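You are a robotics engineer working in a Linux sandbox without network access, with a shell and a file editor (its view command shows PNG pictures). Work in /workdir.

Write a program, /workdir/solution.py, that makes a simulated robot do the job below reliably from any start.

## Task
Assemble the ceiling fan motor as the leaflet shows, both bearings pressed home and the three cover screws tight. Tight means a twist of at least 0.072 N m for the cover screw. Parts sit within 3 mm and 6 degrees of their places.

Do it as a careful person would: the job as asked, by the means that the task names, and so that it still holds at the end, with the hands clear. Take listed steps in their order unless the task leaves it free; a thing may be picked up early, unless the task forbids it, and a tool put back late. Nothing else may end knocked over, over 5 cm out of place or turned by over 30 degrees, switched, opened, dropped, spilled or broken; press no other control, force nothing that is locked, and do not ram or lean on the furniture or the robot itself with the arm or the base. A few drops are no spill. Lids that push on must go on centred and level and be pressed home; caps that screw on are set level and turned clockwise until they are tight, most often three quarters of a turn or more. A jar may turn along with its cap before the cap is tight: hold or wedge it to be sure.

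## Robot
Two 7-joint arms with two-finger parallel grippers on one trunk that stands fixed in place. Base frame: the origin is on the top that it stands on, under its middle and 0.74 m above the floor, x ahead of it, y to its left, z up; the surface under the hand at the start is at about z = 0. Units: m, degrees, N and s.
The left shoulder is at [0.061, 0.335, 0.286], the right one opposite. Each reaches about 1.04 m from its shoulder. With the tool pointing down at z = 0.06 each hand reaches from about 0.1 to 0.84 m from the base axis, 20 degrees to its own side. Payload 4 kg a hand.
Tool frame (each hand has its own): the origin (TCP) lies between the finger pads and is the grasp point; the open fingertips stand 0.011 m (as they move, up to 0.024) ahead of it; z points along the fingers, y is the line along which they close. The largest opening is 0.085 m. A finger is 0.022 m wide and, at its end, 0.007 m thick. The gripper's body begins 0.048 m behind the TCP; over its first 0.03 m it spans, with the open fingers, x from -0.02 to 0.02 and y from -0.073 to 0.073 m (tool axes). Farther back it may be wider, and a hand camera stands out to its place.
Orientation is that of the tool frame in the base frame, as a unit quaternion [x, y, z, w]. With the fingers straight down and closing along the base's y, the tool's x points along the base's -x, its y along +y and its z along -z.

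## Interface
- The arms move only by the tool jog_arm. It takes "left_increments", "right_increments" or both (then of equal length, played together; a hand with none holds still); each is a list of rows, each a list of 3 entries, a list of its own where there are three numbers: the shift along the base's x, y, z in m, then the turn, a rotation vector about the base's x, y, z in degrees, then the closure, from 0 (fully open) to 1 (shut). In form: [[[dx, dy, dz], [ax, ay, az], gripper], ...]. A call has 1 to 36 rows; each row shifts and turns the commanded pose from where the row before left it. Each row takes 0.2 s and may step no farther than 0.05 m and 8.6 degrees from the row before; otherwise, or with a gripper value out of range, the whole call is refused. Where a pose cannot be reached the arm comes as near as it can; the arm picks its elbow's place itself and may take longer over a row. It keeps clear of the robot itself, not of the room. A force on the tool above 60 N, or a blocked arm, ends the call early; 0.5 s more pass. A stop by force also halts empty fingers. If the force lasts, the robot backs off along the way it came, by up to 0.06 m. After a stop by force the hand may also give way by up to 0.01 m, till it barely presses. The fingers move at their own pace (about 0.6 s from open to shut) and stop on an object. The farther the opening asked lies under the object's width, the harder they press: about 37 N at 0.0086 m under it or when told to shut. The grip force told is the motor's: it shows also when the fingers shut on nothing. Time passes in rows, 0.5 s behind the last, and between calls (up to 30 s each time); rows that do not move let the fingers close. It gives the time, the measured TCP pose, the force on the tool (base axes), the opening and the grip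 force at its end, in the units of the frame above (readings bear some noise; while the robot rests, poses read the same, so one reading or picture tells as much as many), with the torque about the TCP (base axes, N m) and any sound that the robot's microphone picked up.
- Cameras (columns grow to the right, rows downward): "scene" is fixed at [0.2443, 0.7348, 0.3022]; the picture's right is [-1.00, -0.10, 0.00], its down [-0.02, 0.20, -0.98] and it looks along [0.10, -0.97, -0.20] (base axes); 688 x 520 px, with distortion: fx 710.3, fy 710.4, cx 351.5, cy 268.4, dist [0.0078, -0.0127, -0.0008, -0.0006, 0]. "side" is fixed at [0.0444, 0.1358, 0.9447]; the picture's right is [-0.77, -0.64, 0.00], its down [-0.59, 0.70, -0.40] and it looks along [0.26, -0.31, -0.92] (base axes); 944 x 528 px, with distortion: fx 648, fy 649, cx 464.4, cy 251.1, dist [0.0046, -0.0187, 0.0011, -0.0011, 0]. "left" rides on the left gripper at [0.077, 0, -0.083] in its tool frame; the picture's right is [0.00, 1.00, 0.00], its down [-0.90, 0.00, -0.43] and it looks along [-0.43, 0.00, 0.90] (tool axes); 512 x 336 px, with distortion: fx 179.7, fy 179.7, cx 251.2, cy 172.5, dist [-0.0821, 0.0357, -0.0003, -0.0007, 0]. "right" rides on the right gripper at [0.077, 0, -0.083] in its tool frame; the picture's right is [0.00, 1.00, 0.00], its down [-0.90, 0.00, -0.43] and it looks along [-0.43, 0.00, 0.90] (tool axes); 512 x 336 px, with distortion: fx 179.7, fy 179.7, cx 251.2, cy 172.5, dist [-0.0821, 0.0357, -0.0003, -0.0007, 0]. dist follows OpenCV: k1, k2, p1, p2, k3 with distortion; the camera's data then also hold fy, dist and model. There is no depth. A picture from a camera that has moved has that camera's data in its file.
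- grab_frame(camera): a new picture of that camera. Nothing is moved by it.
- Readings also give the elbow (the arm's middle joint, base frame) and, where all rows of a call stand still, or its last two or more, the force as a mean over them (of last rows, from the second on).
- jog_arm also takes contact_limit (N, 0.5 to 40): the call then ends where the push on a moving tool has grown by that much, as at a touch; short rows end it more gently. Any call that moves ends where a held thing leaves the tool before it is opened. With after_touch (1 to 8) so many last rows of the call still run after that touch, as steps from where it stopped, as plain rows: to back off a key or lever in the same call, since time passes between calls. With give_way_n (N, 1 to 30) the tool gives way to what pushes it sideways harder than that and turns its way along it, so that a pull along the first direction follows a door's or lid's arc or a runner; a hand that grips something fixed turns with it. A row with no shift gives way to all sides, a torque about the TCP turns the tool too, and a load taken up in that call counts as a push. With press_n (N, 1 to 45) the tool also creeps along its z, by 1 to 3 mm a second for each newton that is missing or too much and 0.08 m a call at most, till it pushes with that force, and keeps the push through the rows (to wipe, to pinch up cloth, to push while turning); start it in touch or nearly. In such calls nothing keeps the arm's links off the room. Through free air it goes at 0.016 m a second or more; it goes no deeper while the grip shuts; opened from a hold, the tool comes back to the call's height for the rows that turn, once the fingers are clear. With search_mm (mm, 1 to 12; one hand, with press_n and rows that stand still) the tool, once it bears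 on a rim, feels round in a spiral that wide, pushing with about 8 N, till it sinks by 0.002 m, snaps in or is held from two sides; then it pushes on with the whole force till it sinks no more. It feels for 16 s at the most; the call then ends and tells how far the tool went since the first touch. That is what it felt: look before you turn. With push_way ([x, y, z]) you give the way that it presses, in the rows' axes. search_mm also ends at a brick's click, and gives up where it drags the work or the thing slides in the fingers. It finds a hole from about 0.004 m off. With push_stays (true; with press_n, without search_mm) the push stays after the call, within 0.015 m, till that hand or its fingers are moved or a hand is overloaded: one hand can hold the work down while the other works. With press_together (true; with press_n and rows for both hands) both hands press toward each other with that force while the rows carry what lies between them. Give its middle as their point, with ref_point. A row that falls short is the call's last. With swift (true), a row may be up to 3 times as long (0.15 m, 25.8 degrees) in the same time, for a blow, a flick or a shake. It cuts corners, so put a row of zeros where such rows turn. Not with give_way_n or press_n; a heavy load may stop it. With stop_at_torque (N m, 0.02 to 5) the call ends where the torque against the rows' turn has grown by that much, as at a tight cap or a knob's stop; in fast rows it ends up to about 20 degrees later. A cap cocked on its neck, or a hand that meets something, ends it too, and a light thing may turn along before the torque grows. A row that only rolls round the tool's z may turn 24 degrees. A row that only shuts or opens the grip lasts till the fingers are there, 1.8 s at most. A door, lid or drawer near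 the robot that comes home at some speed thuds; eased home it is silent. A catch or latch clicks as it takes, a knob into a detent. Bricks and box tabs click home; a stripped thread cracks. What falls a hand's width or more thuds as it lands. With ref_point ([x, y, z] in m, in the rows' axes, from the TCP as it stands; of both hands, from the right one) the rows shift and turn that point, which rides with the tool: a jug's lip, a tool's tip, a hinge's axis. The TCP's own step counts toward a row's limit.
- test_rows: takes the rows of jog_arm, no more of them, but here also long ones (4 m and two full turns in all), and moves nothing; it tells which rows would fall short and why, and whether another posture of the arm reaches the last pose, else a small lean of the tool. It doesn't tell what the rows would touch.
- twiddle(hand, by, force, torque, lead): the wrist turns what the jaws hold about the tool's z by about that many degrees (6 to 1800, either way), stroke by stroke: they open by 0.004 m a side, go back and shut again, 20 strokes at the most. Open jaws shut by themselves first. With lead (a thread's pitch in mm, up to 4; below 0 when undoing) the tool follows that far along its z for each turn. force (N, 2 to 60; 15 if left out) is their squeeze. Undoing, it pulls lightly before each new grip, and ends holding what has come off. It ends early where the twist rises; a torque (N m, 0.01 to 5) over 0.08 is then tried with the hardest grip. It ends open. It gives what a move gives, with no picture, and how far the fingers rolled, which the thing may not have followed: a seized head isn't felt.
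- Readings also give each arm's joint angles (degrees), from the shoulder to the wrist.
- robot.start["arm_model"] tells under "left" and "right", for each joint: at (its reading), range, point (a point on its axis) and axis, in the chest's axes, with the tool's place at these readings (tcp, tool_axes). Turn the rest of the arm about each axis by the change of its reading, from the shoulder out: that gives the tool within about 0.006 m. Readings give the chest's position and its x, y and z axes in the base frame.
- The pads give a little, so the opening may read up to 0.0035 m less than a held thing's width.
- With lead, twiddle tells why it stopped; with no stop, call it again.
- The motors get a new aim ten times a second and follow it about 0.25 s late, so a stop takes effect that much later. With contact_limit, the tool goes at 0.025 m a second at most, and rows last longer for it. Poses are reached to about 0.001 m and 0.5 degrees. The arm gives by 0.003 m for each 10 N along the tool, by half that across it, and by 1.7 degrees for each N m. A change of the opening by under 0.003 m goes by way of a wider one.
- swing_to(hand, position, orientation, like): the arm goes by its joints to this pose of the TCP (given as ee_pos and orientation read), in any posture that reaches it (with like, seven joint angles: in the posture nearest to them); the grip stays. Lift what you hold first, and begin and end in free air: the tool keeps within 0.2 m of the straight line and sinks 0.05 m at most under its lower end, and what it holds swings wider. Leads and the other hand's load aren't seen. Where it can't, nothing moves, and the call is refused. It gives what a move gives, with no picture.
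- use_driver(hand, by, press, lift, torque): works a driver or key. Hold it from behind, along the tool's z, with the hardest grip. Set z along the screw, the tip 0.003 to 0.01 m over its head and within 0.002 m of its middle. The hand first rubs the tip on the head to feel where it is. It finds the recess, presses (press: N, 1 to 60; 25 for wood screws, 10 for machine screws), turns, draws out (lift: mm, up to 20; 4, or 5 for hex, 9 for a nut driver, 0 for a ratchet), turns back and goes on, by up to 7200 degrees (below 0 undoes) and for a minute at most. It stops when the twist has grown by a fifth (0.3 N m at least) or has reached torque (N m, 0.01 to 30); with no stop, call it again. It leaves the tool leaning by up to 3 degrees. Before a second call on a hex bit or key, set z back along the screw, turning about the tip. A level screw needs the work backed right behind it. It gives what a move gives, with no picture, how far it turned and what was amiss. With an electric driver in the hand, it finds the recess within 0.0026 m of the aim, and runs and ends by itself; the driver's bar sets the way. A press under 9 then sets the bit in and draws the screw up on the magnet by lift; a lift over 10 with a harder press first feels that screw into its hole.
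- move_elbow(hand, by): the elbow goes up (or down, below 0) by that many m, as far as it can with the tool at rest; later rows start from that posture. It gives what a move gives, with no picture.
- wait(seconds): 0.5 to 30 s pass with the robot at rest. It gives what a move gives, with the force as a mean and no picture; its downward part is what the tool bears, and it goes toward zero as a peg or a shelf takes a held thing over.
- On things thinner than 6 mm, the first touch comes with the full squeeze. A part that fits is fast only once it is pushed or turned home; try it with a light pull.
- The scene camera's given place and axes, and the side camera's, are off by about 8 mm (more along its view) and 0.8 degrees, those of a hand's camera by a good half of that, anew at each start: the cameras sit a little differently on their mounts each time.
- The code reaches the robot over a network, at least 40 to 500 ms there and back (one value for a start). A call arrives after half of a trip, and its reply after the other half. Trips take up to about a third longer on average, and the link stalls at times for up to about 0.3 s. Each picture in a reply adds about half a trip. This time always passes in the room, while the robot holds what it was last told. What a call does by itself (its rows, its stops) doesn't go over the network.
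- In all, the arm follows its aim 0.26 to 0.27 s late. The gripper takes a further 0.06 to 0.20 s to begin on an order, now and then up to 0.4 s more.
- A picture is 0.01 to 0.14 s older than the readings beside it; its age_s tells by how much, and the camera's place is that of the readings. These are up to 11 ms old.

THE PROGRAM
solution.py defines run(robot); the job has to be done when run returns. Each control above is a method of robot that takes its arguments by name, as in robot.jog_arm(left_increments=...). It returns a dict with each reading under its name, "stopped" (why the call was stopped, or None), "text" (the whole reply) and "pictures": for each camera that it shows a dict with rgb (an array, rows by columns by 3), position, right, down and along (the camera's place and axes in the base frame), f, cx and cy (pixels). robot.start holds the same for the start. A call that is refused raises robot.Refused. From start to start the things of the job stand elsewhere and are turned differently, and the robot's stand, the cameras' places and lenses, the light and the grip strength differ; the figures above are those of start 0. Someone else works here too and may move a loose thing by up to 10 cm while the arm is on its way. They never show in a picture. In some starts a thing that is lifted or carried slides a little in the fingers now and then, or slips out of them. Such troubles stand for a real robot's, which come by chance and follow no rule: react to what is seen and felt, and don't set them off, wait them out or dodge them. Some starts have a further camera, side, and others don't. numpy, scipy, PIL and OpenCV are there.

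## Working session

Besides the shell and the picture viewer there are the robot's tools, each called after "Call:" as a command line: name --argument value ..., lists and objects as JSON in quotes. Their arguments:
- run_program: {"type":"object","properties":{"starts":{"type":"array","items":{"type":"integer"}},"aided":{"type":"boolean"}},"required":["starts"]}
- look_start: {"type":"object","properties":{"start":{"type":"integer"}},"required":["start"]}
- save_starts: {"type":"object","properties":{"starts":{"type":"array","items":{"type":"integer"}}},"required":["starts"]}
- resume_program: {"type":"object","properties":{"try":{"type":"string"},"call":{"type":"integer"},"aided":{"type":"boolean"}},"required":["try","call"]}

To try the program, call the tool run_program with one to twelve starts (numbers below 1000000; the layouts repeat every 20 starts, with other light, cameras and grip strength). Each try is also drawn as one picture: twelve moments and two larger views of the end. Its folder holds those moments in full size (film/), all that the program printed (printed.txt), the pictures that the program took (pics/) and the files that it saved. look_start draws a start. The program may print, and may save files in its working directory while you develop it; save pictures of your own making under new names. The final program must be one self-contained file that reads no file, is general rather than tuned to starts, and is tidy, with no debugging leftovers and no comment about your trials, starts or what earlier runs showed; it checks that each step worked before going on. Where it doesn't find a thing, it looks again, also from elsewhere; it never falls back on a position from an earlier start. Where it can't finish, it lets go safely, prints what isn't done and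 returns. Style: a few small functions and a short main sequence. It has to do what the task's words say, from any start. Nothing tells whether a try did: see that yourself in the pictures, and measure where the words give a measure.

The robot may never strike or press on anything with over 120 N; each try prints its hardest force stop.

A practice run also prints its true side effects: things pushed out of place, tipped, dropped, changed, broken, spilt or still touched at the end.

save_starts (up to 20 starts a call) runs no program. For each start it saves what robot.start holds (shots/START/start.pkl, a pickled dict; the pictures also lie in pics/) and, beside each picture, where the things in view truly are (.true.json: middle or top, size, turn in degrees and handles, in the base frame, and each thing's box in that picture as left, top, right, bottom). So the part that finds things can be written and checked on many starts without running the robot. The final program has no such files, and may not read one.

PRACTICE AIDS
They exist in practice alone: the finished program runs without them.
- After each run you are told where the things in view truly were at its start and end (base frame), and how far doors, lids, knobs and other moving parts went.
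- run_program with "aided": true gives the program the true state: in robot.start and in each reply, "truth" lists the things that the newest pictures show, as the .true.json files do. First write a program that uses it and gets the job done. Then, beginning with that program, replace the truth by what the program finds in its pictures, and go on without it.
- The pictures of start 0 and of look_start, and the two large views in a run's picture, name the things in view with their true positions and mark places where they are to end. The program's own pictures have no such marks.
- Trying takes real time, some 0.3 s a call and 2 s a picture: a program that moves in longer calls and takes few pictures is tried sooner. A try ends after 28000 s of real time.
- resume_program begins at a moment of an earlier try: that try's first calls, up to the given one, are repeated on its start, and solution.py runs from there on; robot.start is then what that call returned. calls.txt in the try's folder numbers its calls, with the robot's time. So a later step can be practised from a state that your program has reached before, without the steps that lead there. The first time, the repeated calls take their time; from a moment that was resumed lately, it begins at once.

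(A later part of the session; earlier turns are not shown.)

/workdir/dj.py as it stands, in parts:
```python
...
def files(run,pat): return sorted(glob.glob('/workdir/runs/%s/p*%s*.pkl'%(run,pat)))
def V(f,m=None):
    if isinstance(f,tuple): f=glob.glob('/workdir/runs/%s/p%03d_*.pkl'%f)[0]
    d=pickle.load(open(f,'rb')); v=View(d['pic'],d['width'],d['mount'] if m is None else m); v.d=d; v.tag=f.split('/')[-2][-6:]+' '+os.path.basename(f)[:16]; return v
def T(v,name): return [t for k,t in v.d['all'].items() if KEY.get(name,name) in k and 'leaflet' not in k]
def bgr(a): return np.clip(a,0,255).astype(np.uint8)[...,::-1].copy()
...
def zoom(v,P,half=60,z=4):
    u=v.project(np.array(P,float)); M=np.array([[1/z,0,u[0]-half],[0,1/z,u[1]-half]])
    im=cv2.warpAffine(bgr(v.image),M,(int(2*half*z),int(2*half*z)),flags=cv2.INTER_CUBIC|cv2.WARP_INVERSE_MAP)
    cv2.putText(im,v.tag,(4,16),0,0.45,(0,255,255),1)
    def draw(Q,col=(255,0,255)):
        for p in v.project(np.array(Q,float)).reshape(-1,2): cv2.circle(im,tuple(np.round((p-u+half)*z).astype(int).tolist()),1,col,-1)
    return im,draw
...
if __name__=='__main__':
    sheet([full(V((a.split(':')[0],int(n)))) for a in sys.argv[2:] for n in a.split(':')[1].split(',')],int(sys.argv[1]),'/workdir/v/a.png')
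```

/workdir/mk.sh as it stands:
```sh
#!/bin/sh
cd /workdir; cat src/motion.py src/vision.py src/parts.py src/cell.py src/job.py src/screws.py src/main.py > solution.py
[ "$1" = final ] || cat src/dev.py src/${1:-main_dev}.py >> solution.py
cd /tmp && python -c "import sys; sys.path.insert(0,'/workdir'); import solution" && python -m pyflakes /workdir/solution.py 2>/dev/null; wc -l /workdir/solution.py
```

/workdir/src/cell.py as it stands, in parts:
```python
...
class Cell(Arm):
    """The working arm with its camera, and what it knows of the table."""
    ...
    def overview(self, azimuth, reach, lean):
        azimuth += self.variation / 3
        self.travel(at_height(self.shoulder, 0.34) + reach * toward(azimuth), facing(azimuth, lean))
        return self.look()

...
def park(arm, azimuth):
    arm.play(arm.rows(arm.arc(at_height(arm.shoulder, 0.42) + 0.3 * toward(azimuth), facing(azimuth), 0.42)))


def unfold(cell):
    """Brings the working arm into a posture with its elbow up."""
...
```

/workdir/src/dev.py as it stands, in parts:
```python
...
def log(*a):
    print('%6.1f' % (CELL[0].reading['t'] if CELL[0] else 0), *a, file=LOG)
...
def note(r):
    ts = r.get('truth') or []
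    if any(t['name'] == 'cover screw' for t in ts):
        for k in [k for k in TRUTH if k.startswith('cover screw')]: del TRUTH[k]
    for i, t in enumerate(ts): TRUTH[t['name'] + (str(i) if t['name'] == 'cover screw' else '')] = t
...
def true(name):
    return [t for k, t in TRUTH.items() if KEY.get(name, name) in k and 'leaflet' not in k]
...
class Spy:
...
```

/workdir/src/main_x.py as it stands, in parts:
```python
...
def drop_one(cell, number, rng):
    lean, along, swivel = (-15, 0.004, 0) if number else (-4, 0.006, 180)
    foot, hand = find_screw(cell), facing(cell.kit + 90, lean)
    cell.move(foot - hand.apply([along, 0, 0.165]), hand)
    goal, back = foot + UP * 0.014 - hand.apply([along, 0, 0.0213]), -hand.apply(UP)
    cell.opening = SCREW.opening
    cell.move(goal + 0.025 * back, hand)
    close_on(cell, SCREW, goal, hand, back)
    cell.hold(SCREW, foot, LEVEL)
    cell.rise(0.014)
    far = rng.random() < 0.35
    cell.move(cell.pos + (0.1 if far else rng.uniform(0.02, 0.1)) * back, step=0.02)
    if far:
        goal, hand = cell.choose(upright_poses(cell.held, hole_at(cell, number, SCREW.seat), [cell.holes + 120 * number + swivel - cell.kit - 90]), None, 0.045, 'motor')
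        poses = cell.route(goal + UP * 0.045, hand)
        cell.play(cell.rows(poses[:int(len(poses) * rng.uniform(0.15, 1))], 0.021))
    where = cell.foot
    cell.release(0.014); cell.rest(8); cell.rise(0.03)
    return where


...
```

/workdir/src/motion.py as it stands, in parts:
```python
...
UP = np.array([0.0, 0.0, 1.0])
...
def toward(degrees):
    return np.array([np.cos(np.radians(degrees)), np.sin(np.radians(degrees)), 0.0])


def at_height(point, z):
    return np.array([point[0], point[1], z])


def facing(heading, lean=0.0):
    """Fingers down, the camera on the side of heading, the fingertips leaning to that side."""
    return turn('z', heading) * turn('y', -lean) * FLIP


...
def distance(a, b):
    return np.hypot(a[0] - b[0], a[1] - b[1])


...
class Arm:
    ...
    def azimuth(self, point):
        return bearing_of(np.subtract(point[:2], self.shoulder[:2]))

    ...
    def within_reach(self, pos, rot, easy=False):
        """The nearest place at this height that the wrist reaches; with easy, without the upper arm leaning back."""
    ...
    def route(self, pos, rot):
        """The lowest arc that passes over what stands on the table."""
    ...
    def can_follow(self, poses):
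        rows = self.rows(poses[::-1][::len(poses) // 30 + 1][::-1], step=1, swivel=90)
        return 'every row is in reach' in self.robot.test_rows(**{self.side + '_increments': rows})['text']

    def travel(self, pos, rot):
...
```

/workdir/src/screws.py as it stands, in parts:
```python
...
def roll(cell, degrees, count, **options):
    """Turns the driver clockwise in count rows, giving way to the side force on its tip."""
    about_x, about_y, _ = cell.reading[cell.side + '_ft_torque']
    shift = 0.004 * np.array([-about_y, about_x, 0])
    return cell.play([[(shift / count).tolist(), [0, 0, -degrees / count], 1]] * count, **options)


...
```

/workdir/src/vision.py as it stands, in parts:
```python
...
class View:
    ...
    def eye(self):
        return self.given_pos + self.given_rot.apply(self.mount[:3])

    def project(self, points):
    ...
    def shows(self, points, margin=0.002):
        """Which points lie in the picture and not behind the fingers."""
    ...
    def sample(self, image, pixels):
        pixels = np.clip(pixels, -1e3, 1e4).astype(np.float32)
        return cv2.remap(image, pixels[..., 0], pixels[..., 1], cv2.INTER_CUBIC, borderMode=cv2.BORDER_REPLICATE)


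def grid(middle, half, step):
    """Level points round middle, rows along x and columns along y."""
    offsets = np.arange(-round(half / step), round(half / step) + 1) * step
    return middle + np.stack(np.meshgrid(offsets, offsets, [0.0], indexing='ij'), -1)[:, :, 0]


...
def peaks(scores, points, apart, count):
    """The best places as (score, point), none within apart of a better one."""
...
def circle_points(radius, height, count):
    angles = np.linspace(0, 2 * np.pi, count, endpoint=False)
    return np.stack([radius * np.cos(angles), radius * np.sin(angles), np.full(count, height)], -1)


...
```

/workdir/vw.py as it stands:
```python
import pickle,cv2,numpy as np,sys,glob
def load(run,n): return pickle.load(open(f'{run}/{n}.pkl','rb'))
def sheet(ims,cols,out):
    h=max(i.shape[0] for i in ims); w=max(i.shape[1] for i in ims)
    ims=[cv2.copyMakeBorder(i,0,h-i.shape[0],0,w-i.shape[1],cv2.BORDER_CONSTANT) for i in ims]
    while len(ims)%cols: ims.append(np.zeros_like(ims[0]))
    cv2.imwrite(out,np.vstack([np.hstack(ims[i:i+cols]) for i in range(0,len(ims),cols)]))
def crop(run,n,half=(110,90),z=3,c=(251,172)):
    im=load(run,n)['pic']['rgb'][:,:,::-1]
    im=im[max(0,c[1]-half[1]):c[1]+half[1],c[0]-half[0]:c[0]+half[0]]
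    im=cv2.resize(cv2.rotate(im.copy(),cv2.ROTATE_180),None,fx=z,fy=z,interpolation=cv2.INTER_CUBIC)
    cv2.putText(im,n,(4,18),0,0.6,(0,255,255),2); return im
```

```bash
cd /workdir; ls runs | tail -14 | tr '\n' ' '; python - <<'E'
from dj import *
ims=[]
for d in sorted(glob.glob('/workdir/runs/024_*')):
    r=os.path.basename(d)
    fs=files(r,'wide')+files(r,'near')
    v=V(sorted(fs)[-1]); c=v.d['centre']; k=v.d['kit']
    print(r,[( int(1000*(np.subtract(t['centre'],c))@toward(k)),int(1000*(np.subtract(t['centre'],c))@toward(k+90)),int(1000*t['centre'][2]),t['tilt']) for t in T(v,'screw')])
    near=files(r,'near')
    for f in near[1::3]:
        v=V(f); P=v.tool_pos+v.tool_rot.apply([0.012,0,0.09]); im,dr=zoom(v,P,30,4); ims.append(im)
print(len(ims))
sheet(ims,5,'/workdir/v/a.png')
E
```

```text
023_start36 023_start8 024_start0 024_start1 024_start12 024_start18 024_start2 024_start23 024_start26 024_start29 024_start31 024_start35 024_start36 024_start8 024_start0 [(144, 114, 4, 78), (145, 12, 41, 0), (145, -17, 41, 0)]
024_start1 [(147, 35, 43, 73), (145, 11, 41, 0), (145, -18, 41, 0)]
024_start12 [(171, 52, 5, 92), (79, 63, 8, 0), (144, -18, 41, 0)]
024_start18 [(174, 39, 4, 78), (142, 33, 48, 0), (143, -15, 41, 0)]
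024_start2 [(173, 77, 4, 78), (137, 27, 43, 78), (142, -7, 48, 0)]
024_start23 [(149, 81, 8, 0), (145, 7, 41, 0), (143, -21, 41, 0)]
024_start26 [(170, 51, 8, 123), (145, 50, 48, 0), (142, -19, 41, 0)]
024_start29 [(149, 103, 3, 78), (144, 26, 48, 0), (143, -17, 41, 0)]
024_start31 [(147, 100, 8, 180), (158, 40, 44, 78), (149, -19, 41, 0)]
024_start35 [(150, 45, 43, 71), (145, 15, 41, 0), (145, -14, 41, 0)]
024_start36 [(143, 70, 11, 0), (143, 31, 48, 0), (145, -14, 41, 0)]
024_start8 [(134, 29, 44, 78), (108, 36, 4, 78), (145, -16, 41, 0)]
13
```

View /workdir/v/a.png

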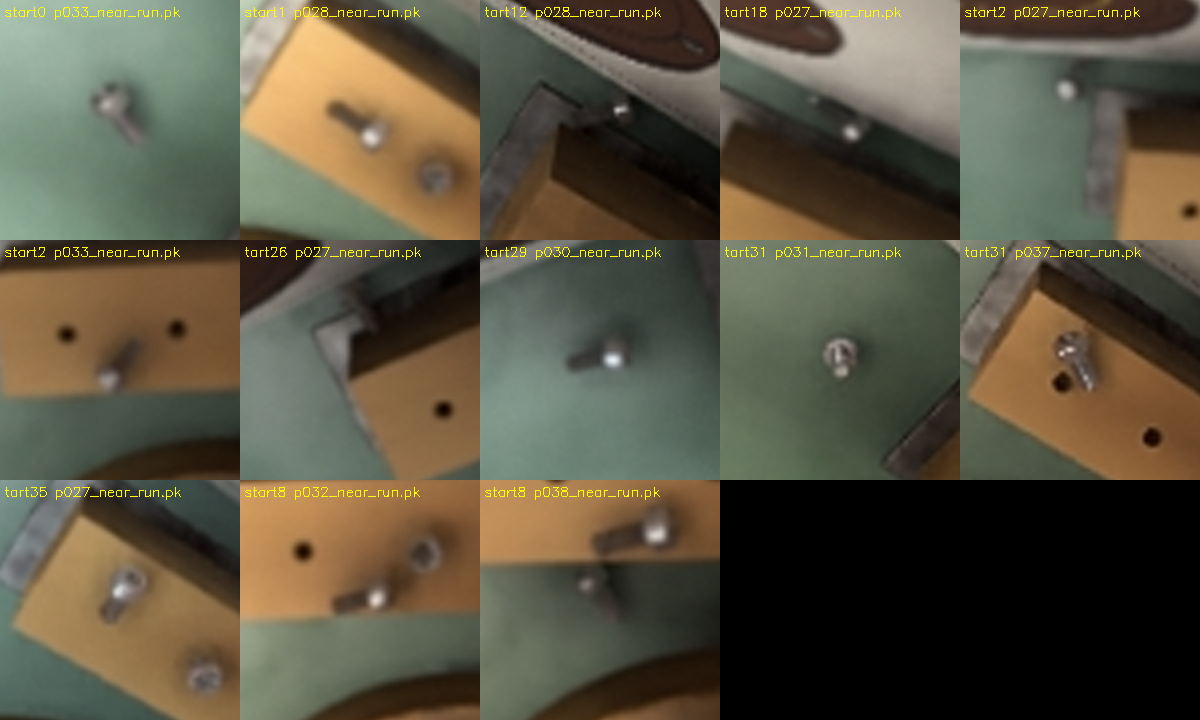

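```bash
cd /workdir; cat > t24.py <<'E'
from dj import *
ims=[]
for r,i in (('024_start0',-1),('024_start12',-1),('024_start2',-2),('024_start23',-1),('024_start31',-1),('024_start36',-2)):
    v=V(files(r,'wide')[i]); c=v.d['centre']; k=v.d['kit']
    P=grid(c+0.11*toward(k)+0.04*toward(k+90)+UP*0.025,0.1,0.0005)
    px=v.project(P); im=v.sample(v.image,px)
    ims.append(bgr(im*1.3)); ims.append(bgr(np.repeat(v.sample(v.classes['grey'],px)[...,None],3,-1)*255))
sheet(ims,4,'/workdir/v/a.png')
E
python t24.py
```

```text
(no output)
```

View /workdir/v/a.png

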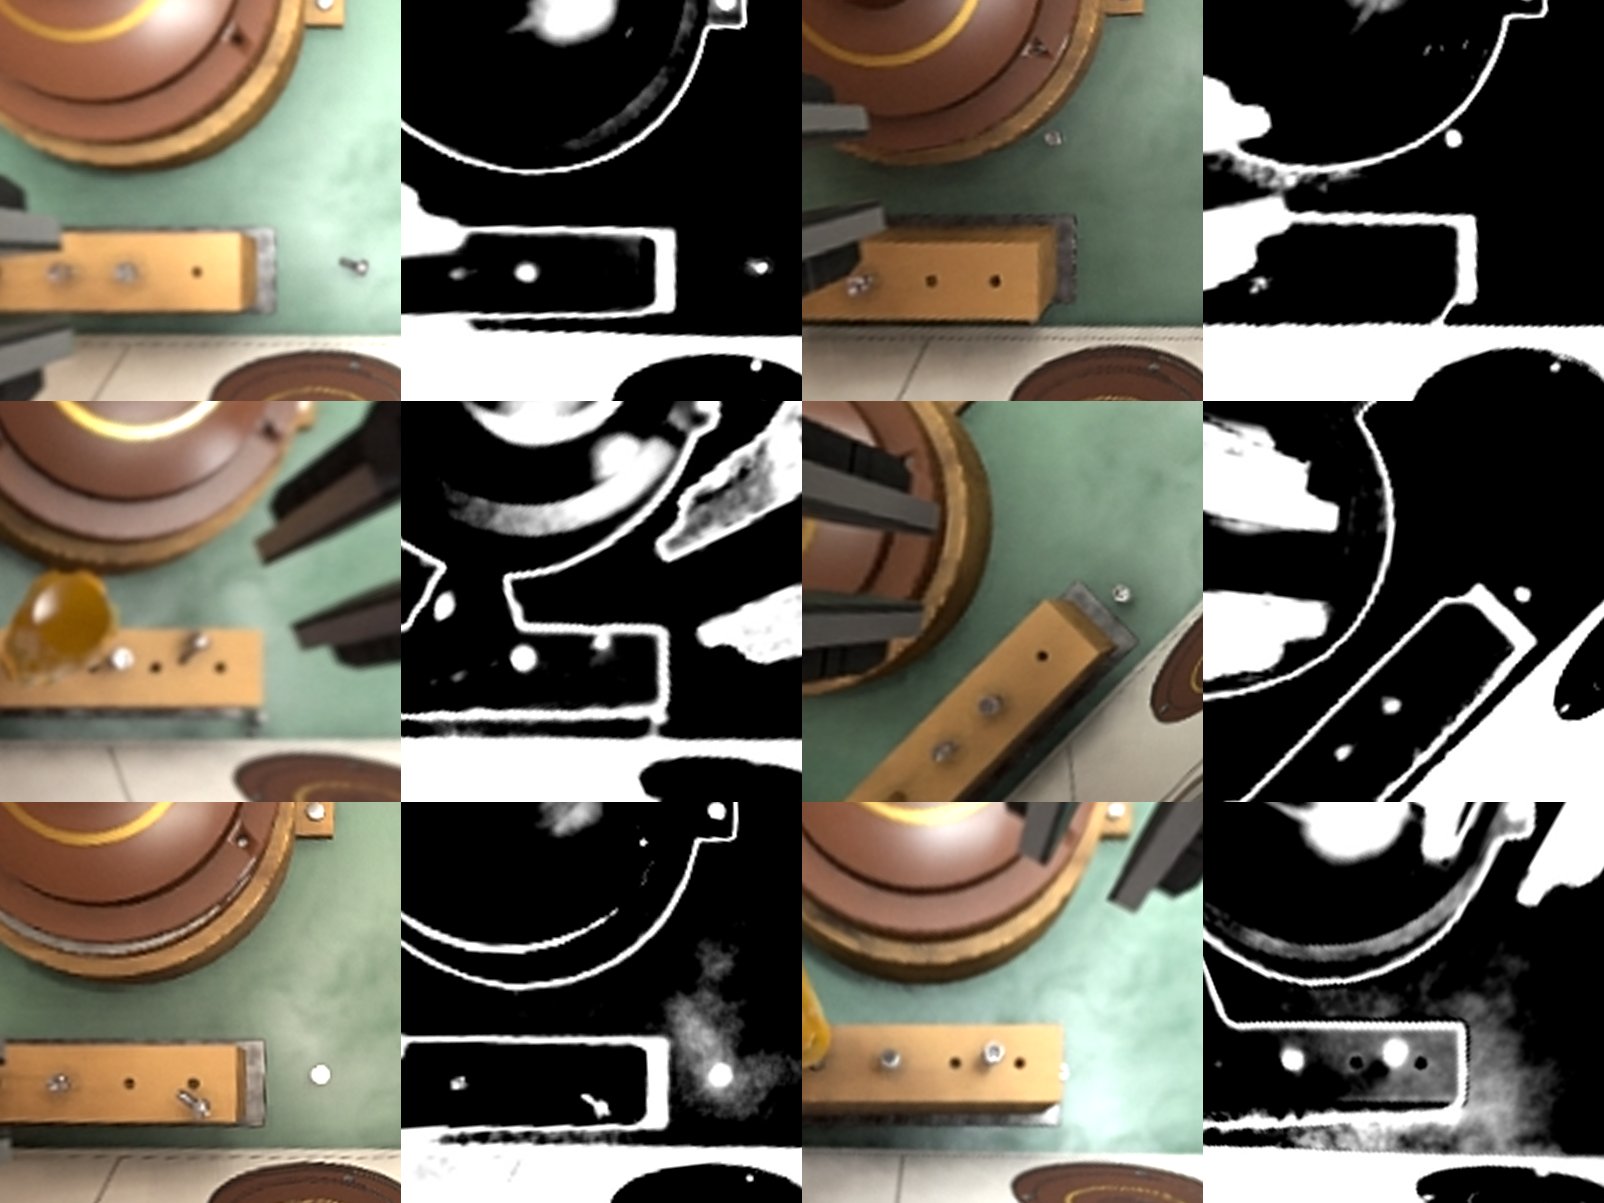

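```bash
cd /workdir; cat > t25.py <<'E'
from dj import *
def sat(v):
    im=cv2.GaussianBlur(v.image,(0,0),0.6)
    return np.float32((im.max(-1)-im.min(-1))/(im.max(-1)+10))
def blobs(v,middle,half,sig=1.8,radii=(7,11)):
    P=grid(middle,half+0.012,0.001); px=v.project(P)
    s=gaussian_filter(v.sample(sat(v),px),sig)
    ring=np.min([np.max([np.roll(s,np.round(r*w[:2]).astype(int),(0,1)) for r in radii],0) for w in circle_points(1,0,16)],0)
    sc=((ring-s)/(ring+0.1)*v.shows(P,0.004))[12:-12,12:-12]
    return peaks(sc,P[12:-12,12:-12],0.009,7)
def app(v,p,z): return v.eye+(np.array(p)-v.eye)*(v.eye[2]-z)/(v.eye[2]-p[2])
if __name__=='__main__':
    pos=[];neg=[]
    for d in sorted(glob.glob('/workdir/runs/024_*')):
        r=os.path.basename(d); out=[]
        for f in files(r,'wide')+files(r,'near'):
            v=V(f); c=v.d['centre']; k=v.d['kit']
            mid=c+0.13*toward(k)+0.04*toward(k+90)+UP*0.025
            B=blobs(v,mid,0.09)
            ts=T(v,'screw'); used=set()
            for t in ts:
                p=np.array(t['centre'])+UP*0.005*np.cos(np.radians(t['tilt'])); a=app(v,p,0.025)
                m=[(i,s) for i,(s,q) in enumerate(B) if distance(q,a)<0.008]
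                used|={i for i,s in m}
                kk=tuple(int(1000*x) for x in ((p-c)@toward(k),(p-c)@toward(k+90),t['centre'][2]))
                if v.shows(p[None])[0] and t['centre'][2]!=0.041: pos.append((r[9:],kk,t['tilt'],round(m[0][1],2) if m else 0))
            for i,(s,q) in enumerate(B):
                if i not in used and s>0.15: neg.append((round(s,2),r[9:],os.path.basename(f)[:6],int(1000*(q-c)@toward(k)),int(1000*(q-c)@toward(k+90))))
    from collections import defaultdict
    D=defaultdict(list)
    for r,kk,t,s in pos: D[(r,kk,t)].append(float(s))
    for k,s in D.items(): print(k,s)
    print(len(neg)); print([(float(n[0]),)+n[1:] for n in sorted(neg)[::-1][:70]])
E
python t25.py
```

```text
('0', (145, 49, 48), 0) [0.6000000238418579, 0.5899999737739563]
('0', (147, 56, 48), 0) [0.0, 0.6200000047683716]
('0', (144, 114, 4), 78) [0.20000000298023224, 0.27000001072883606, 0.14000000059604645, 0.25999999046325684, 0.27000001072883606]
('1', (147, 35, 43), 73) [0.38999998569488525, 0.4300000071525574, 0.4099999964237213, 0.4699999988079071, 0.4000000059604645]
('12', (171, 52, 5), 92) [0.0, 0.0, 0.0, 0.0, 0.05999999865889549, 0.0, 0.0, 0.0, 0.0]
('12', (145, 31, 48), 0) [0.6600000262260437, 0.5299999713897705]
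('12', (79, 63, 8), 0) [0.3499999940395355, 0.18000000715255737]
('18', (174, 39, 4), 78) [0.09000000357627869, 0.17000000178813934, 0.20999999344348907, 0.11999999731779099, 0.07999999821186066, 0.12999999523162842, 0.15000000596046448, 0.09000000357627869, 0.2199999988079071]
('18', (142, 25, 48), 0) [0.6000000238418579, 0.5199999809265137]
('18', (142, 33, 48), 0) [0.6200000047683716, 0.5099999904632568]
('2', (173, 77, 4), 78) [0.10999999940395355, 0.15000000596046448, 0.15000000596046448, 0.07000000029802322, 0.10000000149011612, 0.05999999865889549, 0.07000000029802322, 0.20000000298023224, 0.12999999523162842, 0.1599999964237213, 0.15000000596046448, 0.11999999731779099]
('2', (137, 27, 43), 78) [0.0, 0.12999999523162842, 0.0, 0.0, 0.23999999463558197, 0.0, 0.20999999344348907]
('2', (142, -7, 48), 0) [0.6600000262260437, 0.5099999904632568]
('23', (147, 43, 48), 0) [0.6499999761581421, 0.550000011920929]
('23', (147, 56, 48), 0) [0.33000001311302185, 0.49000000953674316]
('23', (149, 81, 8), 0) [0.3199999928474426, 0.2800000011920929]
('26', (170, 51, 8), 123) [0.10000000149011612, 0.09000000357627869, 0.09000000357627869, 0.05999999865889549, 0.10999999940395355, 0.0, 0.10000000149011612, 0.0, 0.0]
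('26', (144, 23, 48), 0) [0.7200000286102295, 0.6100000143051147]
('26', (145, 50, 48), 0) [0.2800000011920929, 0.6200000047683716]
('29', (145, 45, 48), 0) [0.6200000047683716, 0.5899999737739563]
('29', (149, 103, 3), 78) [0.23999999463558197, 0.20999999344348907, 0.23999999463558197, 0.11999999731779099, 0.2800000011920929, 0.3199999928474426, 0.25999999046325684]
('29', (144, 26, 48), 0) [0.699999988079071, 0.6100000143051147]
('31', (150, 44, 48), 0) [0.6000000238418579, 0.5199999809265137]
('31', (147, 100, 8), 180) [0.0, 0.25, 0.0, 0.23000000417232513, 0.0, 0.20000000298023224, 0.20000000298023224, 0.10000000149011612, 0.10000000149011612, 0.20999999344348907]
('31', (158, 40, 44), 78) [0.3799999952316284, 0.3100000023841858, 0.3199999928474426, 0.38999998569488525, 0.27000001072883606]
('35', (150, 45, 43), 71) [0.5400000214576721, 0.4399999976158142, 0.5, 0.6399999856948853, 0.4699999988079071]
('36', (143, 70, 11), 0) [0.07999999821186066, 0.18000000715255737, 0.0, 0.09000000357627869]
('36', (143, 31, 48), 0) [0.6399999856948853, 0.6100000143051147]
('8', (148, 46, 48), 0) [0.6399999856948853, 0.5400000214576721]
('8', (134, 29, 44), 78) [0.07999999821186066, 0.20000000298023224, 0.14000000059604645, 0.20999999344348907, 0.12999999523162842, 0.0, 0.33000001311302185, 0.3700000047683716, 0.3100000023841858, 0.27000001072883606]
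('8', (108, 36, 4), 78) [0.03999999910593033, 0.03999999910593033, 0.07999999821186066, 0.03999999910593033, 0.07000000029802322]
67
[(0.4699999988079071, '2', 'p036_w', 111, -38), (0.46000000834465027, '29', 'p025_w', 49, 58), (0.41999998688697815, '29', 'p033_w', 41, 47), (0.38999998569488525, '29', 'p024_w', 39, 47), (0.3799999952316284, '29', 'p030_n', 52, 50), (0.3700000047683716, '29', 'p028_w', 47, 59), (0.3100000023841858, '36', 'p031_w', 167, 63), (0.28999999165534973, '2', 'p030_w', 117, -41), (0.2800000011920929, '29', 'p027_w', 38, 48), (0.27000001072883606, '36', 'p025_w', 167, 64), (0.25999999046325684, '36', 'p028_w', 163, 69), (0.25999999046325684, '29', 'p031_n', 135, 80), (0.25, '29', 'p025_w', 23, 58), (0.25, '26', 'p028_n', 18, 56), (0.23999999463558197, '29', 'p034_w', 50, 56), (0.23000000417232513, '31', 'p038_n', 46, 61), (0.2199999988079071, '31', 'p030_n', 57, 50), (0.2199999988079071, '0', 'p030_w', 165, 67), (0.20999999344348907, '29', 'p034_w', 22, 60), (0.20999999344348907, '26', 'p034_w', 23, 58), (0.20000000298023224, '26', 'p027_n', 170, 60), (0.20000000298023224, '12', 'p029_n', 40, 61), (0.20000000298023224, '0', 'p024_w', 169, 63), (0.1899999976158142, '31', 'p036_n', 74, -22), (0.1899999976158142, '31', 'p029_w', 43, 63), (0.1899999976158142, '29', 'p034_w', 163, 66), (0.1899999976158142, '29', 'p031_n', 216, 79), (0.1899999976158142, '29', 'p030_n', 144, 70), (0.1899999976158142, '2', 'p031_w', 217, 98), (0.1899999976158142, '18', 'p028_n', 40, 63), (0.1899999976158142, '12', 'p027_n', 177, -27), (0.1899999976158142, '0', 'p027_w', 165, 66), (0.18000000715255737, '31', 'p030_n', 47, 53), (0.18000000715255737, '29', 'p029_n', 26, 65), (0.18000000715255737, '26', 'p031_w', 21, 61), (0.18000000715255737, '2', 'p033_n', 214, 109), (0.18000000715255737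, '2', 'p028_n', 218, 89), (0.17000000178813934, '35', 'p026_n', 167, 60), (0.17000000178813934, '31', 'p035_w', 47, 62), (0.17000000178813934, '31', 'p025_w', 76, -22), (0.17000000178813934, '31', 'p025_w', 75, 24), (0.17000000178813934, '29', 'p034_w', 169, -12), (0.17000000178813934, '26', 'p028_n', 45, 55), (0.17000000178813934, '2', 'p036_w', 40, 49), (0.17000000178813934, '2', 'p026_n', 217, 111), (0.17000000178813934, '2', 'p025_w', 218, 97), (0.17000000178813934, '12', 'p027_n', 54, 50), (0.1599999964237213, '36', 'p025_w', 216, 102), (0.1599999964237213, '35', 'p025_w', 162, 72), (0.1599999964237213, '35', 'p024_w', 219, 111), (0.1599999964237213, '31', 'p035_w', 79, -25), (0.1599999964237213, '31', 'p034_w', 76, -22), (0.1599999964237213, '31', 'p028_w', 76, 19), (0.1599999964237213, '0', 'p027_w', 140, 67), (0.1599999964237213, '0', 'p024_w', 218, 109), (0.15000000596046448, '35', 'p028_n', 160, 74), (0.15000000596046448, '35', 'p026_n', 171, 36), (0.15000000596046448, '35', 'p024_w', 166, 64), (0.15000000596046448, '31', 'p030_n', 62, 42), (0.15000000596046448, '31', 'p026_w', 79, -25), (0.15000000596046448, '31', 'p025_w', 77, 14), (0.15000000596046448, '29', 'p031_n', 222, 66), (0.15000000596046448, '29', 'p029_n', 52, 56), (0.15000000596046448, '2', 'p037_w', 218, 101), (0.15000000596046448, '2', 'p032_n', 40, 47), (0.15000000596046448, '0', 'p030_w', 218, 110), (0.15000000596046448, '0', 'p027_w', 218, 111)]
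```

```bash
cd /workdir; cat > t26.py <<'E'
from dj import *
from scipy.ndimage import grey_dilation, grey_erosion
def changes(before, after, points):
    a, b = (np.log(v.sample(v.image, v.project(points)).clip(0) + 20) for v in (before, after))
    a, b = (gaussian_filter(i, (1, 1, 0)) for i in (a, b))
    b = b - gaussian_filter(b - a, (15, 15, 0))
    d = np.maximum(b - grey_dilation(a, (3, 3, 1)), grey_erosion(a, (3, 3, 1)) - b).clip(0)
    return gaussian_filter(np.linalg.norm(d, axis=-1), 2) * before.shows(points, 0.004) * after.shows(points, 0.004), b
if __name__=='__main__':
  ims=[]
  for d in sorted(glob.glob('/workdir/runs/024_*')):
    r=os.path.basename(d); fs=files(r,'find_screw')
    a,b=V(fs[0]),V(fs[2]); c=a.d['centre']; k=a.d['kit']
    P=grid(c+0.12*toward(k)+0.04*toward(k+90)+UP*0.025,0.13,0.001)
    ch,im=changes(a,b,P)
    print(r,np.round(1000*(a.eye-b.eye),1),[(round(float(s),3),int(1000*(q-c)@toward(k)),int(1000*(q-c)@toward(k+90))) for s,q in peaks(ch,P,0.01,6)],[( int(1000*(np.subtract(t['centre'],c))@toward(k)),int(1000*(np.subtract(t['centre'],c))@toward(k+90)),int(1000*t['centre'][2])) for t in T(b,'screw') if t['centre'][2]!=0.041])
    ims+= [bgr((np.exp(im)-20)*1.3), bgr(np.repeat(ch[...,None],3,-1)*2000)]
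  sheet(ims,6,'/workdir/v/a.png')
E
python t26.py
```

```text
024_start0 [-1.3 -0.1 -0.6] [(0.473, 145, 39), (0.343, 147, 52), (0.163, 145, -29), (0.116, 151, 31), (0.116, 233, -68), (0.109, 155, 46)] [(147, 56, 48)]
024_start1 [-2.1 -1.  -0. ] [(0.566, 146, 35), (0.251, 151, 26), (0.139, 31, 62), (0.132, 226, -63), (0.124, 146, -30), (0.109, 151, -67)] [(148, 35, 43)]
024_start12 [ 0.  -1.1 -1.2] [(0.631, 144, 37), (0.496, 144, 5), (0.335, 168, 52), (0.318, 146, 23), (0.157, 225, -64), (0.13, 152, 0)] [(171, 52, 5), (145, 31, 48)]
024_start18 [ 1.8 -1.3 -0. ] [(0.433, 144, 40), (0.369, 143, 9), (0.32, 173, 45), (0.27, 142, 19), (0.221, 171, 35), (0.173, 141, -28)] [(174, 39, 4), (142, 25, 48)]
024_start2 [-0.1 -1.9 -0.8] [(0.558, 135, 22), (0.41, 143, 38), (0.366, 171, 77), (0.339, 143, 6), (0.155, 143, -30), (0.136, 129, 30)] [(173, 77, 4), (137, 27, 43)]
024_start23 [-1.2  0.4  0.6] [(0.541, 146, 34), (0.388, 147, 53), (0.206, 154, 46), (0.135, 138, -117), (0.12, 153, 27), (0.095, 139, -105)] [(147, 56, 48)]
024_start26 [0.8 0.2 0.8] [(0.508, 145, 36), (0.347, 143, 3), (0.336, 144, 16), (0.326, 139, -30), (0.196, 137, -111), (0.171, 172, 50)] [(170, 51, 8), (144, 23, 48)]
024_start29 [ 0.3  0.7 -1.3] [(0.579, 148, 105), (0.514, 144, 38), (0.192, 140, -120), (0.186, 149, 95), (0.185, 140, -107), (0.16, 140, -89)] [(149, 103, 3)]
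024_start31 [ 0.9 -3.4 -0.1] [(0.638, 150, 35), (0.632, 146, 99), (0.194, 150, 1), (0.171, 236, -67), (0.169, 150, -90), (0.159, 147, -31)] [(147, 100, 8)]
024_start35 [0.2 0.1 3.6] [(0.455, 144, 42), (0.381, 154, 42), (0.227, 153, -87), (0.118, 140, -80), (0.101, 183, 12), (0.085, 184, 74)] [(149, 45, 44)]
024_start36 [-1.3  1.8  0.3] [(0.454, 143, 42), (0.288, 141, 72), (0.146, 145, -20), (0.133, 143, -83), (0.099, 169, -39), (0.098, 152, 36)] [(143, 70, 11)]
024_start8 [ 1.6 -0.9 -2.1] [(0.596, 131, 24), (0.53, 144, 38), (0.248, 137, 16), (0.12, 131, -69), (0.119, 152, 32), (0.104, 145, -28)] [(134, 29, 44)]
```

View /workdir/v/a.png

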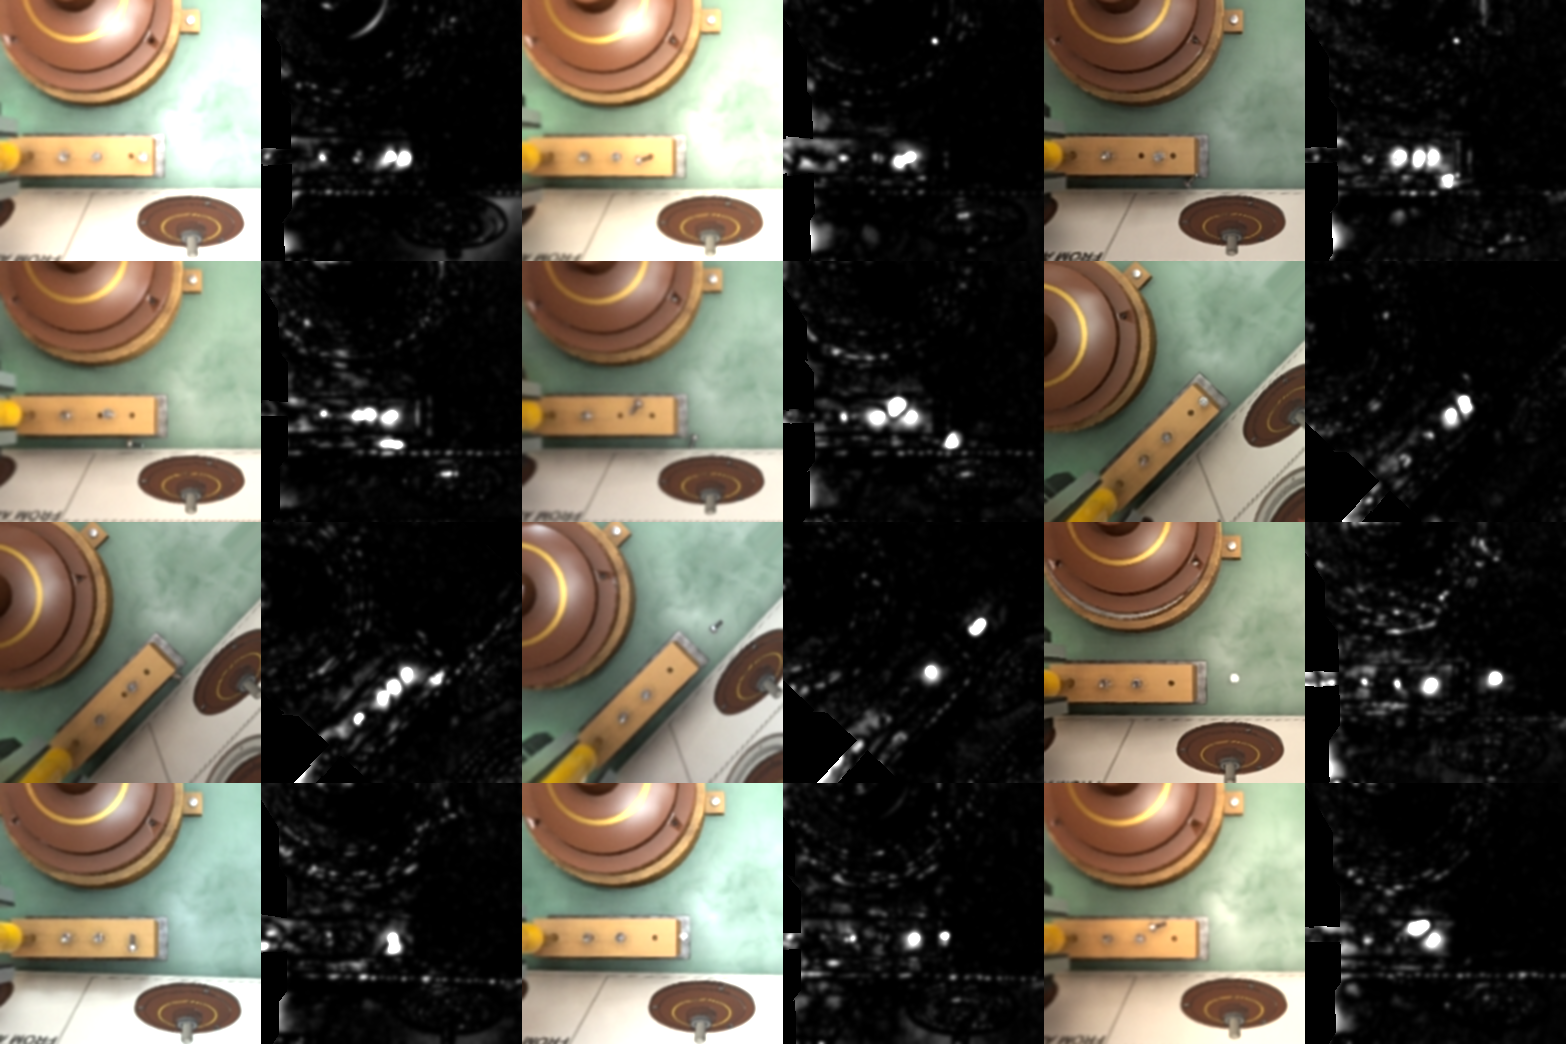

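```bash
cd /workdir; cp src/main_x.py src/main_drop.py; cat > src/main_x.py <<'E'


def run(robot):
    cell = Cell(Spy(robot))
    park(cell.idle_arm, 70); unfold(cell)
    note(robot.start); cell.overview(20, 0.4, 0)
    spot = at_height(true('upper')[0]['centre'], 0)
    cell.travel(spot + UP * 0.15, facing(cell.azimuth(spot)))
    for lean in (60, 50):
        out = ''
        for roll in range(-180, 180, 15):
            hand = facing(cell.azimuth(spot) + roll, lean)
            goal = spot + UP * 0.0044 - hand.apply([-0.0084, 0, 0.0213])
            if np.linalg.norm(cell.within_reach(goal, hand) - goal) > 1e-4: out += '.'; continue
            ok = cell.can_follow(cell.route(cell.within_reach(goal + UP * 0.04, hand), hand) + [(goal, hand)])
            out += ('O' if roll else '0') if ok else 'x'
        print(lean, out, 'azimuth %d dist %.2f' % (cell.azimuth(spot), distance(spot, cell.shoulder)))
E
./mk.sh main_x
```

```text
1353 /workdir/solution.py
```

Call:
run_program --starts '[0,8,18,23,29]' --aided true

```text
start 0: the program ran to its end; ended at 27 s after 36 calls; force stops 0; side effects: none; picture: runs/025_start0/film.png
truly, at the start (base frame, m): rotor ring middle [0.251, -0.306, 0.009], turned 102.0 degrees; wound stator middle [0.43, -0.264, 0.061], turned -81.0 degrees; upper motor cover middle [0.415, 0.145, 0.021], turned -70.0 degrees; grey dust seal middle [0.231, -0.133, 0.005], turned 180.0 degrees; small black bearing middle [0.201, 0.006, 0.005], turned 68.0 degrees; large red bearing middle [0.187, 0.086, 0.006], turned 75.0 degrees; cover screw middle [0.505, -0.035, 0.041], turned -90.0 degrees; cover screw middle [0.505, -0.065, 0.041], turned -90.0 degrees; cover screw middle [0.505, -0.095, 0.041], turned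 -90.0 degrees; yellow screwdriver middle [0.505, -0.128, 0.083], turned -90.0 degrees; stator block middle [0.43, -0.264, 0.008], turned -81.0 degrees; ceiling fan motor leaflet middle [0.637, -0.08, 0.133], turned -90.0 degrees; lower motor cover middle [0.36, -0.08, 0.018], turned -90.0 degrees; yellow sleeve middle [0.32, 0.31, 0.03], turned -90.0 degrees; black sleeve middle [0.32, 0.35, 0.03], turned -90.0 degrees; shielded bearing middle [0.44, 0.4, 0.005], turned -90.0 degrees
truly, at the end (base frame, m): rotor ring middle [0.251, -0.306, 0.009], turned 102.0 degrees; wound stator middle [0.43, -0.264, 0.061], turned -81.0 degrees; upper motor cover middle [0.415, 0.145, 0.021], turned -70.0 degrees; grey dust seal middle [0.231, -0.133, 0.005], turned 180.0 degrees; small black bearing middle [0.201, 0.006, 0.005], turned 68.0 degrees; large red bearing middle [0.187, 0.086, 0.006], turned 75.0 degrees; cover screw middle [0.505, -0.035, 0.041], turned -90.0 degrees; cover screw middle [0.505, -0.065, 0.041], turned -90.0 degrees; cover screw middle [0.505, -0.095, 0.041], turned -90.0 degrees; yellow sleeve middle [0.32, 0.31, 0.03], turned -90.0 degrees; black sleeve middle [0.32, 0.35, 0.03], turned -90.0 degrees; lower motor cover middle [0.36, -0.08, 0.018], turned -90.0 degrees; sleeve rack middle [0.32, 0.37, 0.014], turned -90.0 degrees; red sleeve middle [0.32, 0.39, 0.03], turned -90.0 degrees; yellow screwdriver middle [0.505, -0.128, 0.083], turned -90.0 degrees; shielded bearing middle [0.44, 0.4, 0.005], turned -90.0 degrees
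60 ......OOOOOO0OOOOOO..... azimuth 53 dist 0.60
50 .....OOOOOOO0OOOOOOO.... azimuth 53 dist 0.60

start 8: the program ran to its end; ended at 27 s after 46 calls; force stops 0; side effects: none; picture: runs/025_start8/film.png
truly, at the start (base frame, m): rotor ring middle [0.163, -0.57, 0.009], turned 28.0 degrees; wound stator middle [0.415, -0.609, 0.056], turned 65.0 degrees; upper motor cover middle [0.411, -0.178, 0.021], turned 81.0 degrees; grey dust seal middle [0.133, -0.398, 0.005], turned 57.0 degrees; small black bearing middle [0.251, -0.238, 0.005], turned -26.0 degrees; large red bearing middle [0.174, -0.312, 0.006], turned 140.0 degrees; cover screw middle [0.505, -0.335, 0.041], turned -90.0 degrees; cover screw middle [0.505, -0.365, 0.041], turned -90.0 degrees; cover screw middle [0.505, -0.395, 0.041], turned -90.0 degrees; yellow screwdriver middle [0.505, -0.428, 0.083], turned -90.0 degrees; stator block middle [0.471, -0.532, 0.008], turned -107.0 degrees; ceiling fan motor leaflet middle [0.637, -0.38, 0.133], turned -90.0 degrees; lower motor cover middle [0.36, -0.38, 0.018], turned -90.0 degrees; yellow sleeve middle [0.32, 0.01, 0.03], turned -90.0 degrees; black sleeve middle [0.32, 0.05, 0.03], turned -90.0 degrees; red sleeve middle [0.32, 0.09, 0.03], turned -90.0 degrees
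truly, at the end (base frame, m): rotor ring middle [0.163, -0.57, 0.009], turned 28.0 degrees; wound stator middle [0.415, -0.609, 0.056], turned 65.0 degrees; upper motor cover middle [0.411, -0.178, 0.021], turned 81.0 degrees; grey dust seal middle [0.133, -0.398, 0.005], turned 57.0 degrees; small black bearing middle [0.251, -0.238, 0.005], turned -26.0 degrees; large red bearing middle [0.174, -0.312, 0.006], turned 140.0 degrees; cover screw middle [0.505, -0.335, 0.041], turned -90.0 degrees; cover screw middle [0.505, -0.365, 0.041], turned -90.0 degrees; cover screw middle [0.505, -0.395, 0.041], turned -90.0 degrees; yellow sleeve middle [0.32, 0.01, 0.03], turned -90.0 degrees; lower motor cover middle [0.36, -0.38, 0.018], turned -90.0 degrees; black sleeve middle [0.32, 0.05, 0.03], turned -90.0 degrees; yellow screwdriver middle [0.505, -0.428, 0.083], turned -90.0 degrees; sleeve rack middle [0.32, 0.07, 0.014], turned -90.0 degrees; red sleeve middle [0.32, 0.09, 0.03], turned -90.0 degrees; ceiling fan motor leaflet middle [0.637, -0.38, 0.133], turned -90.0 degrees
60 OOOOOOOOOO.....OOOOOOOOO azimuth 23 dist 0.39
50 OOOOOOOOOO.....OOOOOOOOO azimuth 23 dist 0.39

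start 18: the program ran to its end; ended at 30 s after 38 calls; force stops 0; side effects: none; picture: runs/025_start18/film.png
truly, at the start (base frame, m): rotor ring middle [0.284, -0.361, 0.009], turned 135.0 degrees; wound stator middle [0.459, -0.361, 0.061], turned -65.0 degrees; upper motor cover middle [0.407, 0.113, 0.021], turned 100.0 degrees; grey dust seal middle [0.498, -0.235, 0.005], turned -34.0 degrees; small black bearing middle [0.434, -0.255, 0.005], turned -79.0 degrees; large red bearing middle [0.202, 0.173, 0.006], turned -172.0 degrees; cover screw middle [0.505, -0.085, 0.041], turned -90.0 degrees; cover screw middle [0.505, -0.115, 0.041], turned -90.0 degrees; cover screw middle [0.505, -0.145, 0.041], turned -90.0 degrees; yellow screwdriver middle [0.505, -0.178, 0.083], turned -90.0 degrees; stator block middle [0.459, -0.361, 0.008], turned -65.0 degrees; ceiling fan motor leaflet middle [0.637, -0.13, 0.133], turned -90.0 degrees; lower motor cover middle [0.36, -0.13, 0.018], turned -90.0 degrees; yellow sleeve middle [0.32, 0.26, 0.03], turned -90.0 degrees
truly, at the end (base frame, m): rotor ring middle [0.284, -0.361, 0.009], turned 135.0 degrees; wound stator middle [0.459, -0.361, 0.061], turned -65.0 degrees; upper motor cover middle [0.407, 0.113, 0.021], turned 100.0 degrees; grey dust seal middle [0.498, -0.235, 0.005], turned -34.0 degrees; small black bearing middle [0.434, -0.255, 0.005], turned -79.0 degrees; large red bearing middle [0.202, 0.173, 0.006], turned -172.0 degrees; cover screw middle [0.505, -0.085, 0.041], turned -90.0 degrees; cover screw middle [0.505, -0.115, 0.041], turned -90.0 degrees; cover screw middle [0.505, -0.145, 0.041], turned -90.0 degrees; yellow sleeve middle [0.32, 0.26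, 0.03], turned -90.0 degrees; black sleeve middle [0.32, 0.3, 0.03], turned -90.0 degrees; sleeve rack middle [0.32, 0.32, 0.014], turned -90.0 degrees; red sleeve middle [0.32, 0.34, 0.03], turned -90.0 degrees; shielded bearing middle [0.44, 0.35, 0.005], turned -90.0 degrees; lower motor cover middle [0.36, -0.13, 0.018], turned -90.0 degrees; blue sleeve middle [0.32, 0.38, 0.03], turned -90.0 degrees
60 .....OOOOOOO0OOOOOOO.... azimuth 52 dist 0.56
50 .....OOOOOOO0OOOOOOO.... azimuth 52 dist 0.56

start 23: the program ran to its end; ended at 21 s after 45 calls; force stops 0; side effects: none; picture: runs/025_start23/film.png
truly, at the start (base frame, m): rotor ring middle [0.57, -0.62, 0.009], turned 57.0 degrees; wound stator middle [0.703, -0.347, 0.056], turned -118.0 degrees; upper motor cover middle [0.375, -0.161, 0.021], turned 57.0 degrees; grey dust seal middle [0.591, -0.449, 0.005], turned -77.0 degrees; small black bearing middle [0.345, -0.43, 0.005], turned 101.0 degrees; large red bearing middle [0.439, -0.487, 0.006], turned -173.0 degrees; cover screw middle [0.594, -0.162, 0.041], turned -45.0 degrees; cover screw middle [0.615, -0.184, 0.041], turned -45.0 degrees; cover screw middle [0.636, -0.205, 0.041], turned -45.0 degrees; yellow sleeve middle [0.219, -0.049, 0.03], turned -45.0 degrees; black sleeve middle [0.191, -0.021, 0.03], turned -45.0 degrees; red sleeve middle [0.163, 0.007, 0.03], turned -45.0 degrees; sleeve rack middle [0.177, -0.007, 0.014], turned -45.0 degrees; shielded bearing middle [0.24, 0.099, 0.005], turned -45.0 degrees; blue sleeve middle [0.134, 0.035, 0.03], turned -45.0 degrees; lower motor cover middle [0.523, -0.297, 0.018], turned -45.0 degrees
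truly, at the end (base frame, m): rotor ring middle [0.57, -0.62, 0.009], turned 57.0 degrees; wound stator middle [0.703, -0.347, 0.056], turned -118.0 degrees; upper motor cover middle [0.375, -0.161, 0.021], turned 57.0 degrees; grey dust seal middle [0.591, -0.449, 0.005], turned -77.0 degrees; small black bearing middle [0.345, -0.43, 0.005], turned 101.0 degrees; large red bearing middle [0.439, -0.487, 0.006], turned -173.0 degrees; cover screw middle [0.594, -0.162, 0.041], turned -45.0 degrees; cover screw middle [0.615, -0.184, 0.041], turned -45.0 degrees; cover screw middle [0.636, -0.205, 0.041], turned -45.0 degrees; yellow sleeve middle [0.219, -0.049, 0.03], turned -45.0 degrees; lower motor cover middle [0.523, -0.297, 0.018], turned -45.0 degrees; black sleeve middle [0.191, -0.021, 0.03], turned -45.0 degrees; sleeve rack middle [0.177, -0.007, 0.014], turned -45.0 degrees; yellow screwdriver middle [0.66, -0.228, 0.083], turned -45.0 degrees; red sleeve middle [0.163, 0.007, 0.03], turned -45.0 degrees; shielded bearing middle [0.24, 0.099, 0.005], turned -45.0 degrees
60 OOOOOOOOOO.....OOOOOOOOO azimuth 28 dist 0.36
50 OOOOOOOOOO.....OOOOOOOOO azimuth 28 dist 0.36

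start 29: the program ran to its end; ended at 25 s after 45 calls; force stops 0; side effects: none; picture: runs/025_start29/film.png
truly, at the start (base frame, m): rotor ring middle [0.589, -0.619, 0.009], turned -111.0 degrees; wound stator middle [0.736, -0.399, 0.061], turned -35.0 degrees; upper motor cover middle [0.385, -0.112, 0.021], turned -34.0 degrees; grey dust seal middle [0.495, -0.445, 0.005], turned -78.0 degrees; small black bearing middle [0.311, -0.337, 0.005], turned 167.0 degrees; large red bearing middle [0.221, -0.361, 0.006], turned 129.0 degrees; yellow screwdriver middle [0.66, -0.228, 0.083], turned -45.0 degrees; ceiling fan motor leaflet middle [0.717, -0.1, 0.133], turned -43.0 degrees; lower motor cover middle [0.523, -0.297, 0.018], turned -45.0 degrees; yellow sleeve middle [0.219, -0.049, 0.03], turned -45.0 degrees; black sleeve middle [0.191, -0.021, 0.03], turned -45.0 degrees; shielded bearing middle [0.24, 0.099, 0.005], turned -45.0 degrees; red sleeve middle [0.163, 0.007, 0.03], turned -45.0 degrees
truly, at the end (base frame, m): rotor ring middle [0.589, -0.619, 0.009], turned -111.0 degrees; wound stator middle [0.736, -0.399, 0.061], turned -35.0 degrees; upper motor cover middle [0.385, -0.112, 0.021], turned -34.0 degrees; grey dust seal middle [0.495, -0.445, 0.005], turned -78.0 degrees; small black bearing middle [0.311, -0.337, 0.005], turned 167.0 degrees; large red bearing middle [0.221, -0.361, 0.006], turned 129.0 degrees; cover screw middle [0.594, -0.162, 0.041], turned -45.0 degrees; cover screw middle [0.615, -0.184, 0.041], turned -45.0 degrees; yellow sleeve middle [0.219, -0.049, 0.03], turned -45.0 degrees; black sleeve middle [0.191, -0.021, 0.03], turned -45.0 degrees; lower motor cover middle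 [0.523, -0.297, 0.018], turned -45.0 degrees; sleeve rack middle [0.177, -0.007, 0.014], turned -45.0 degrees; red sleeve middle [0.163, 0.007, 0.03], turned -45.0 degrees; shielded bearing middle [0.24, 0.099, 0.005], turned -45.0 degrees; yellow screwdriver middle [0.66, -0.228, 0.083], turned -45.0 degrees; blue sleeve middle [0.134, 0.035, 0.03], turned -45.0 degrees
60 xOOOOOOOOO.....OOOOOOOOO azimuth 34 dist 0.39
50 OOOOOOOOOO.....OOOOOOOOO azimuth 34 dist 0.39
```

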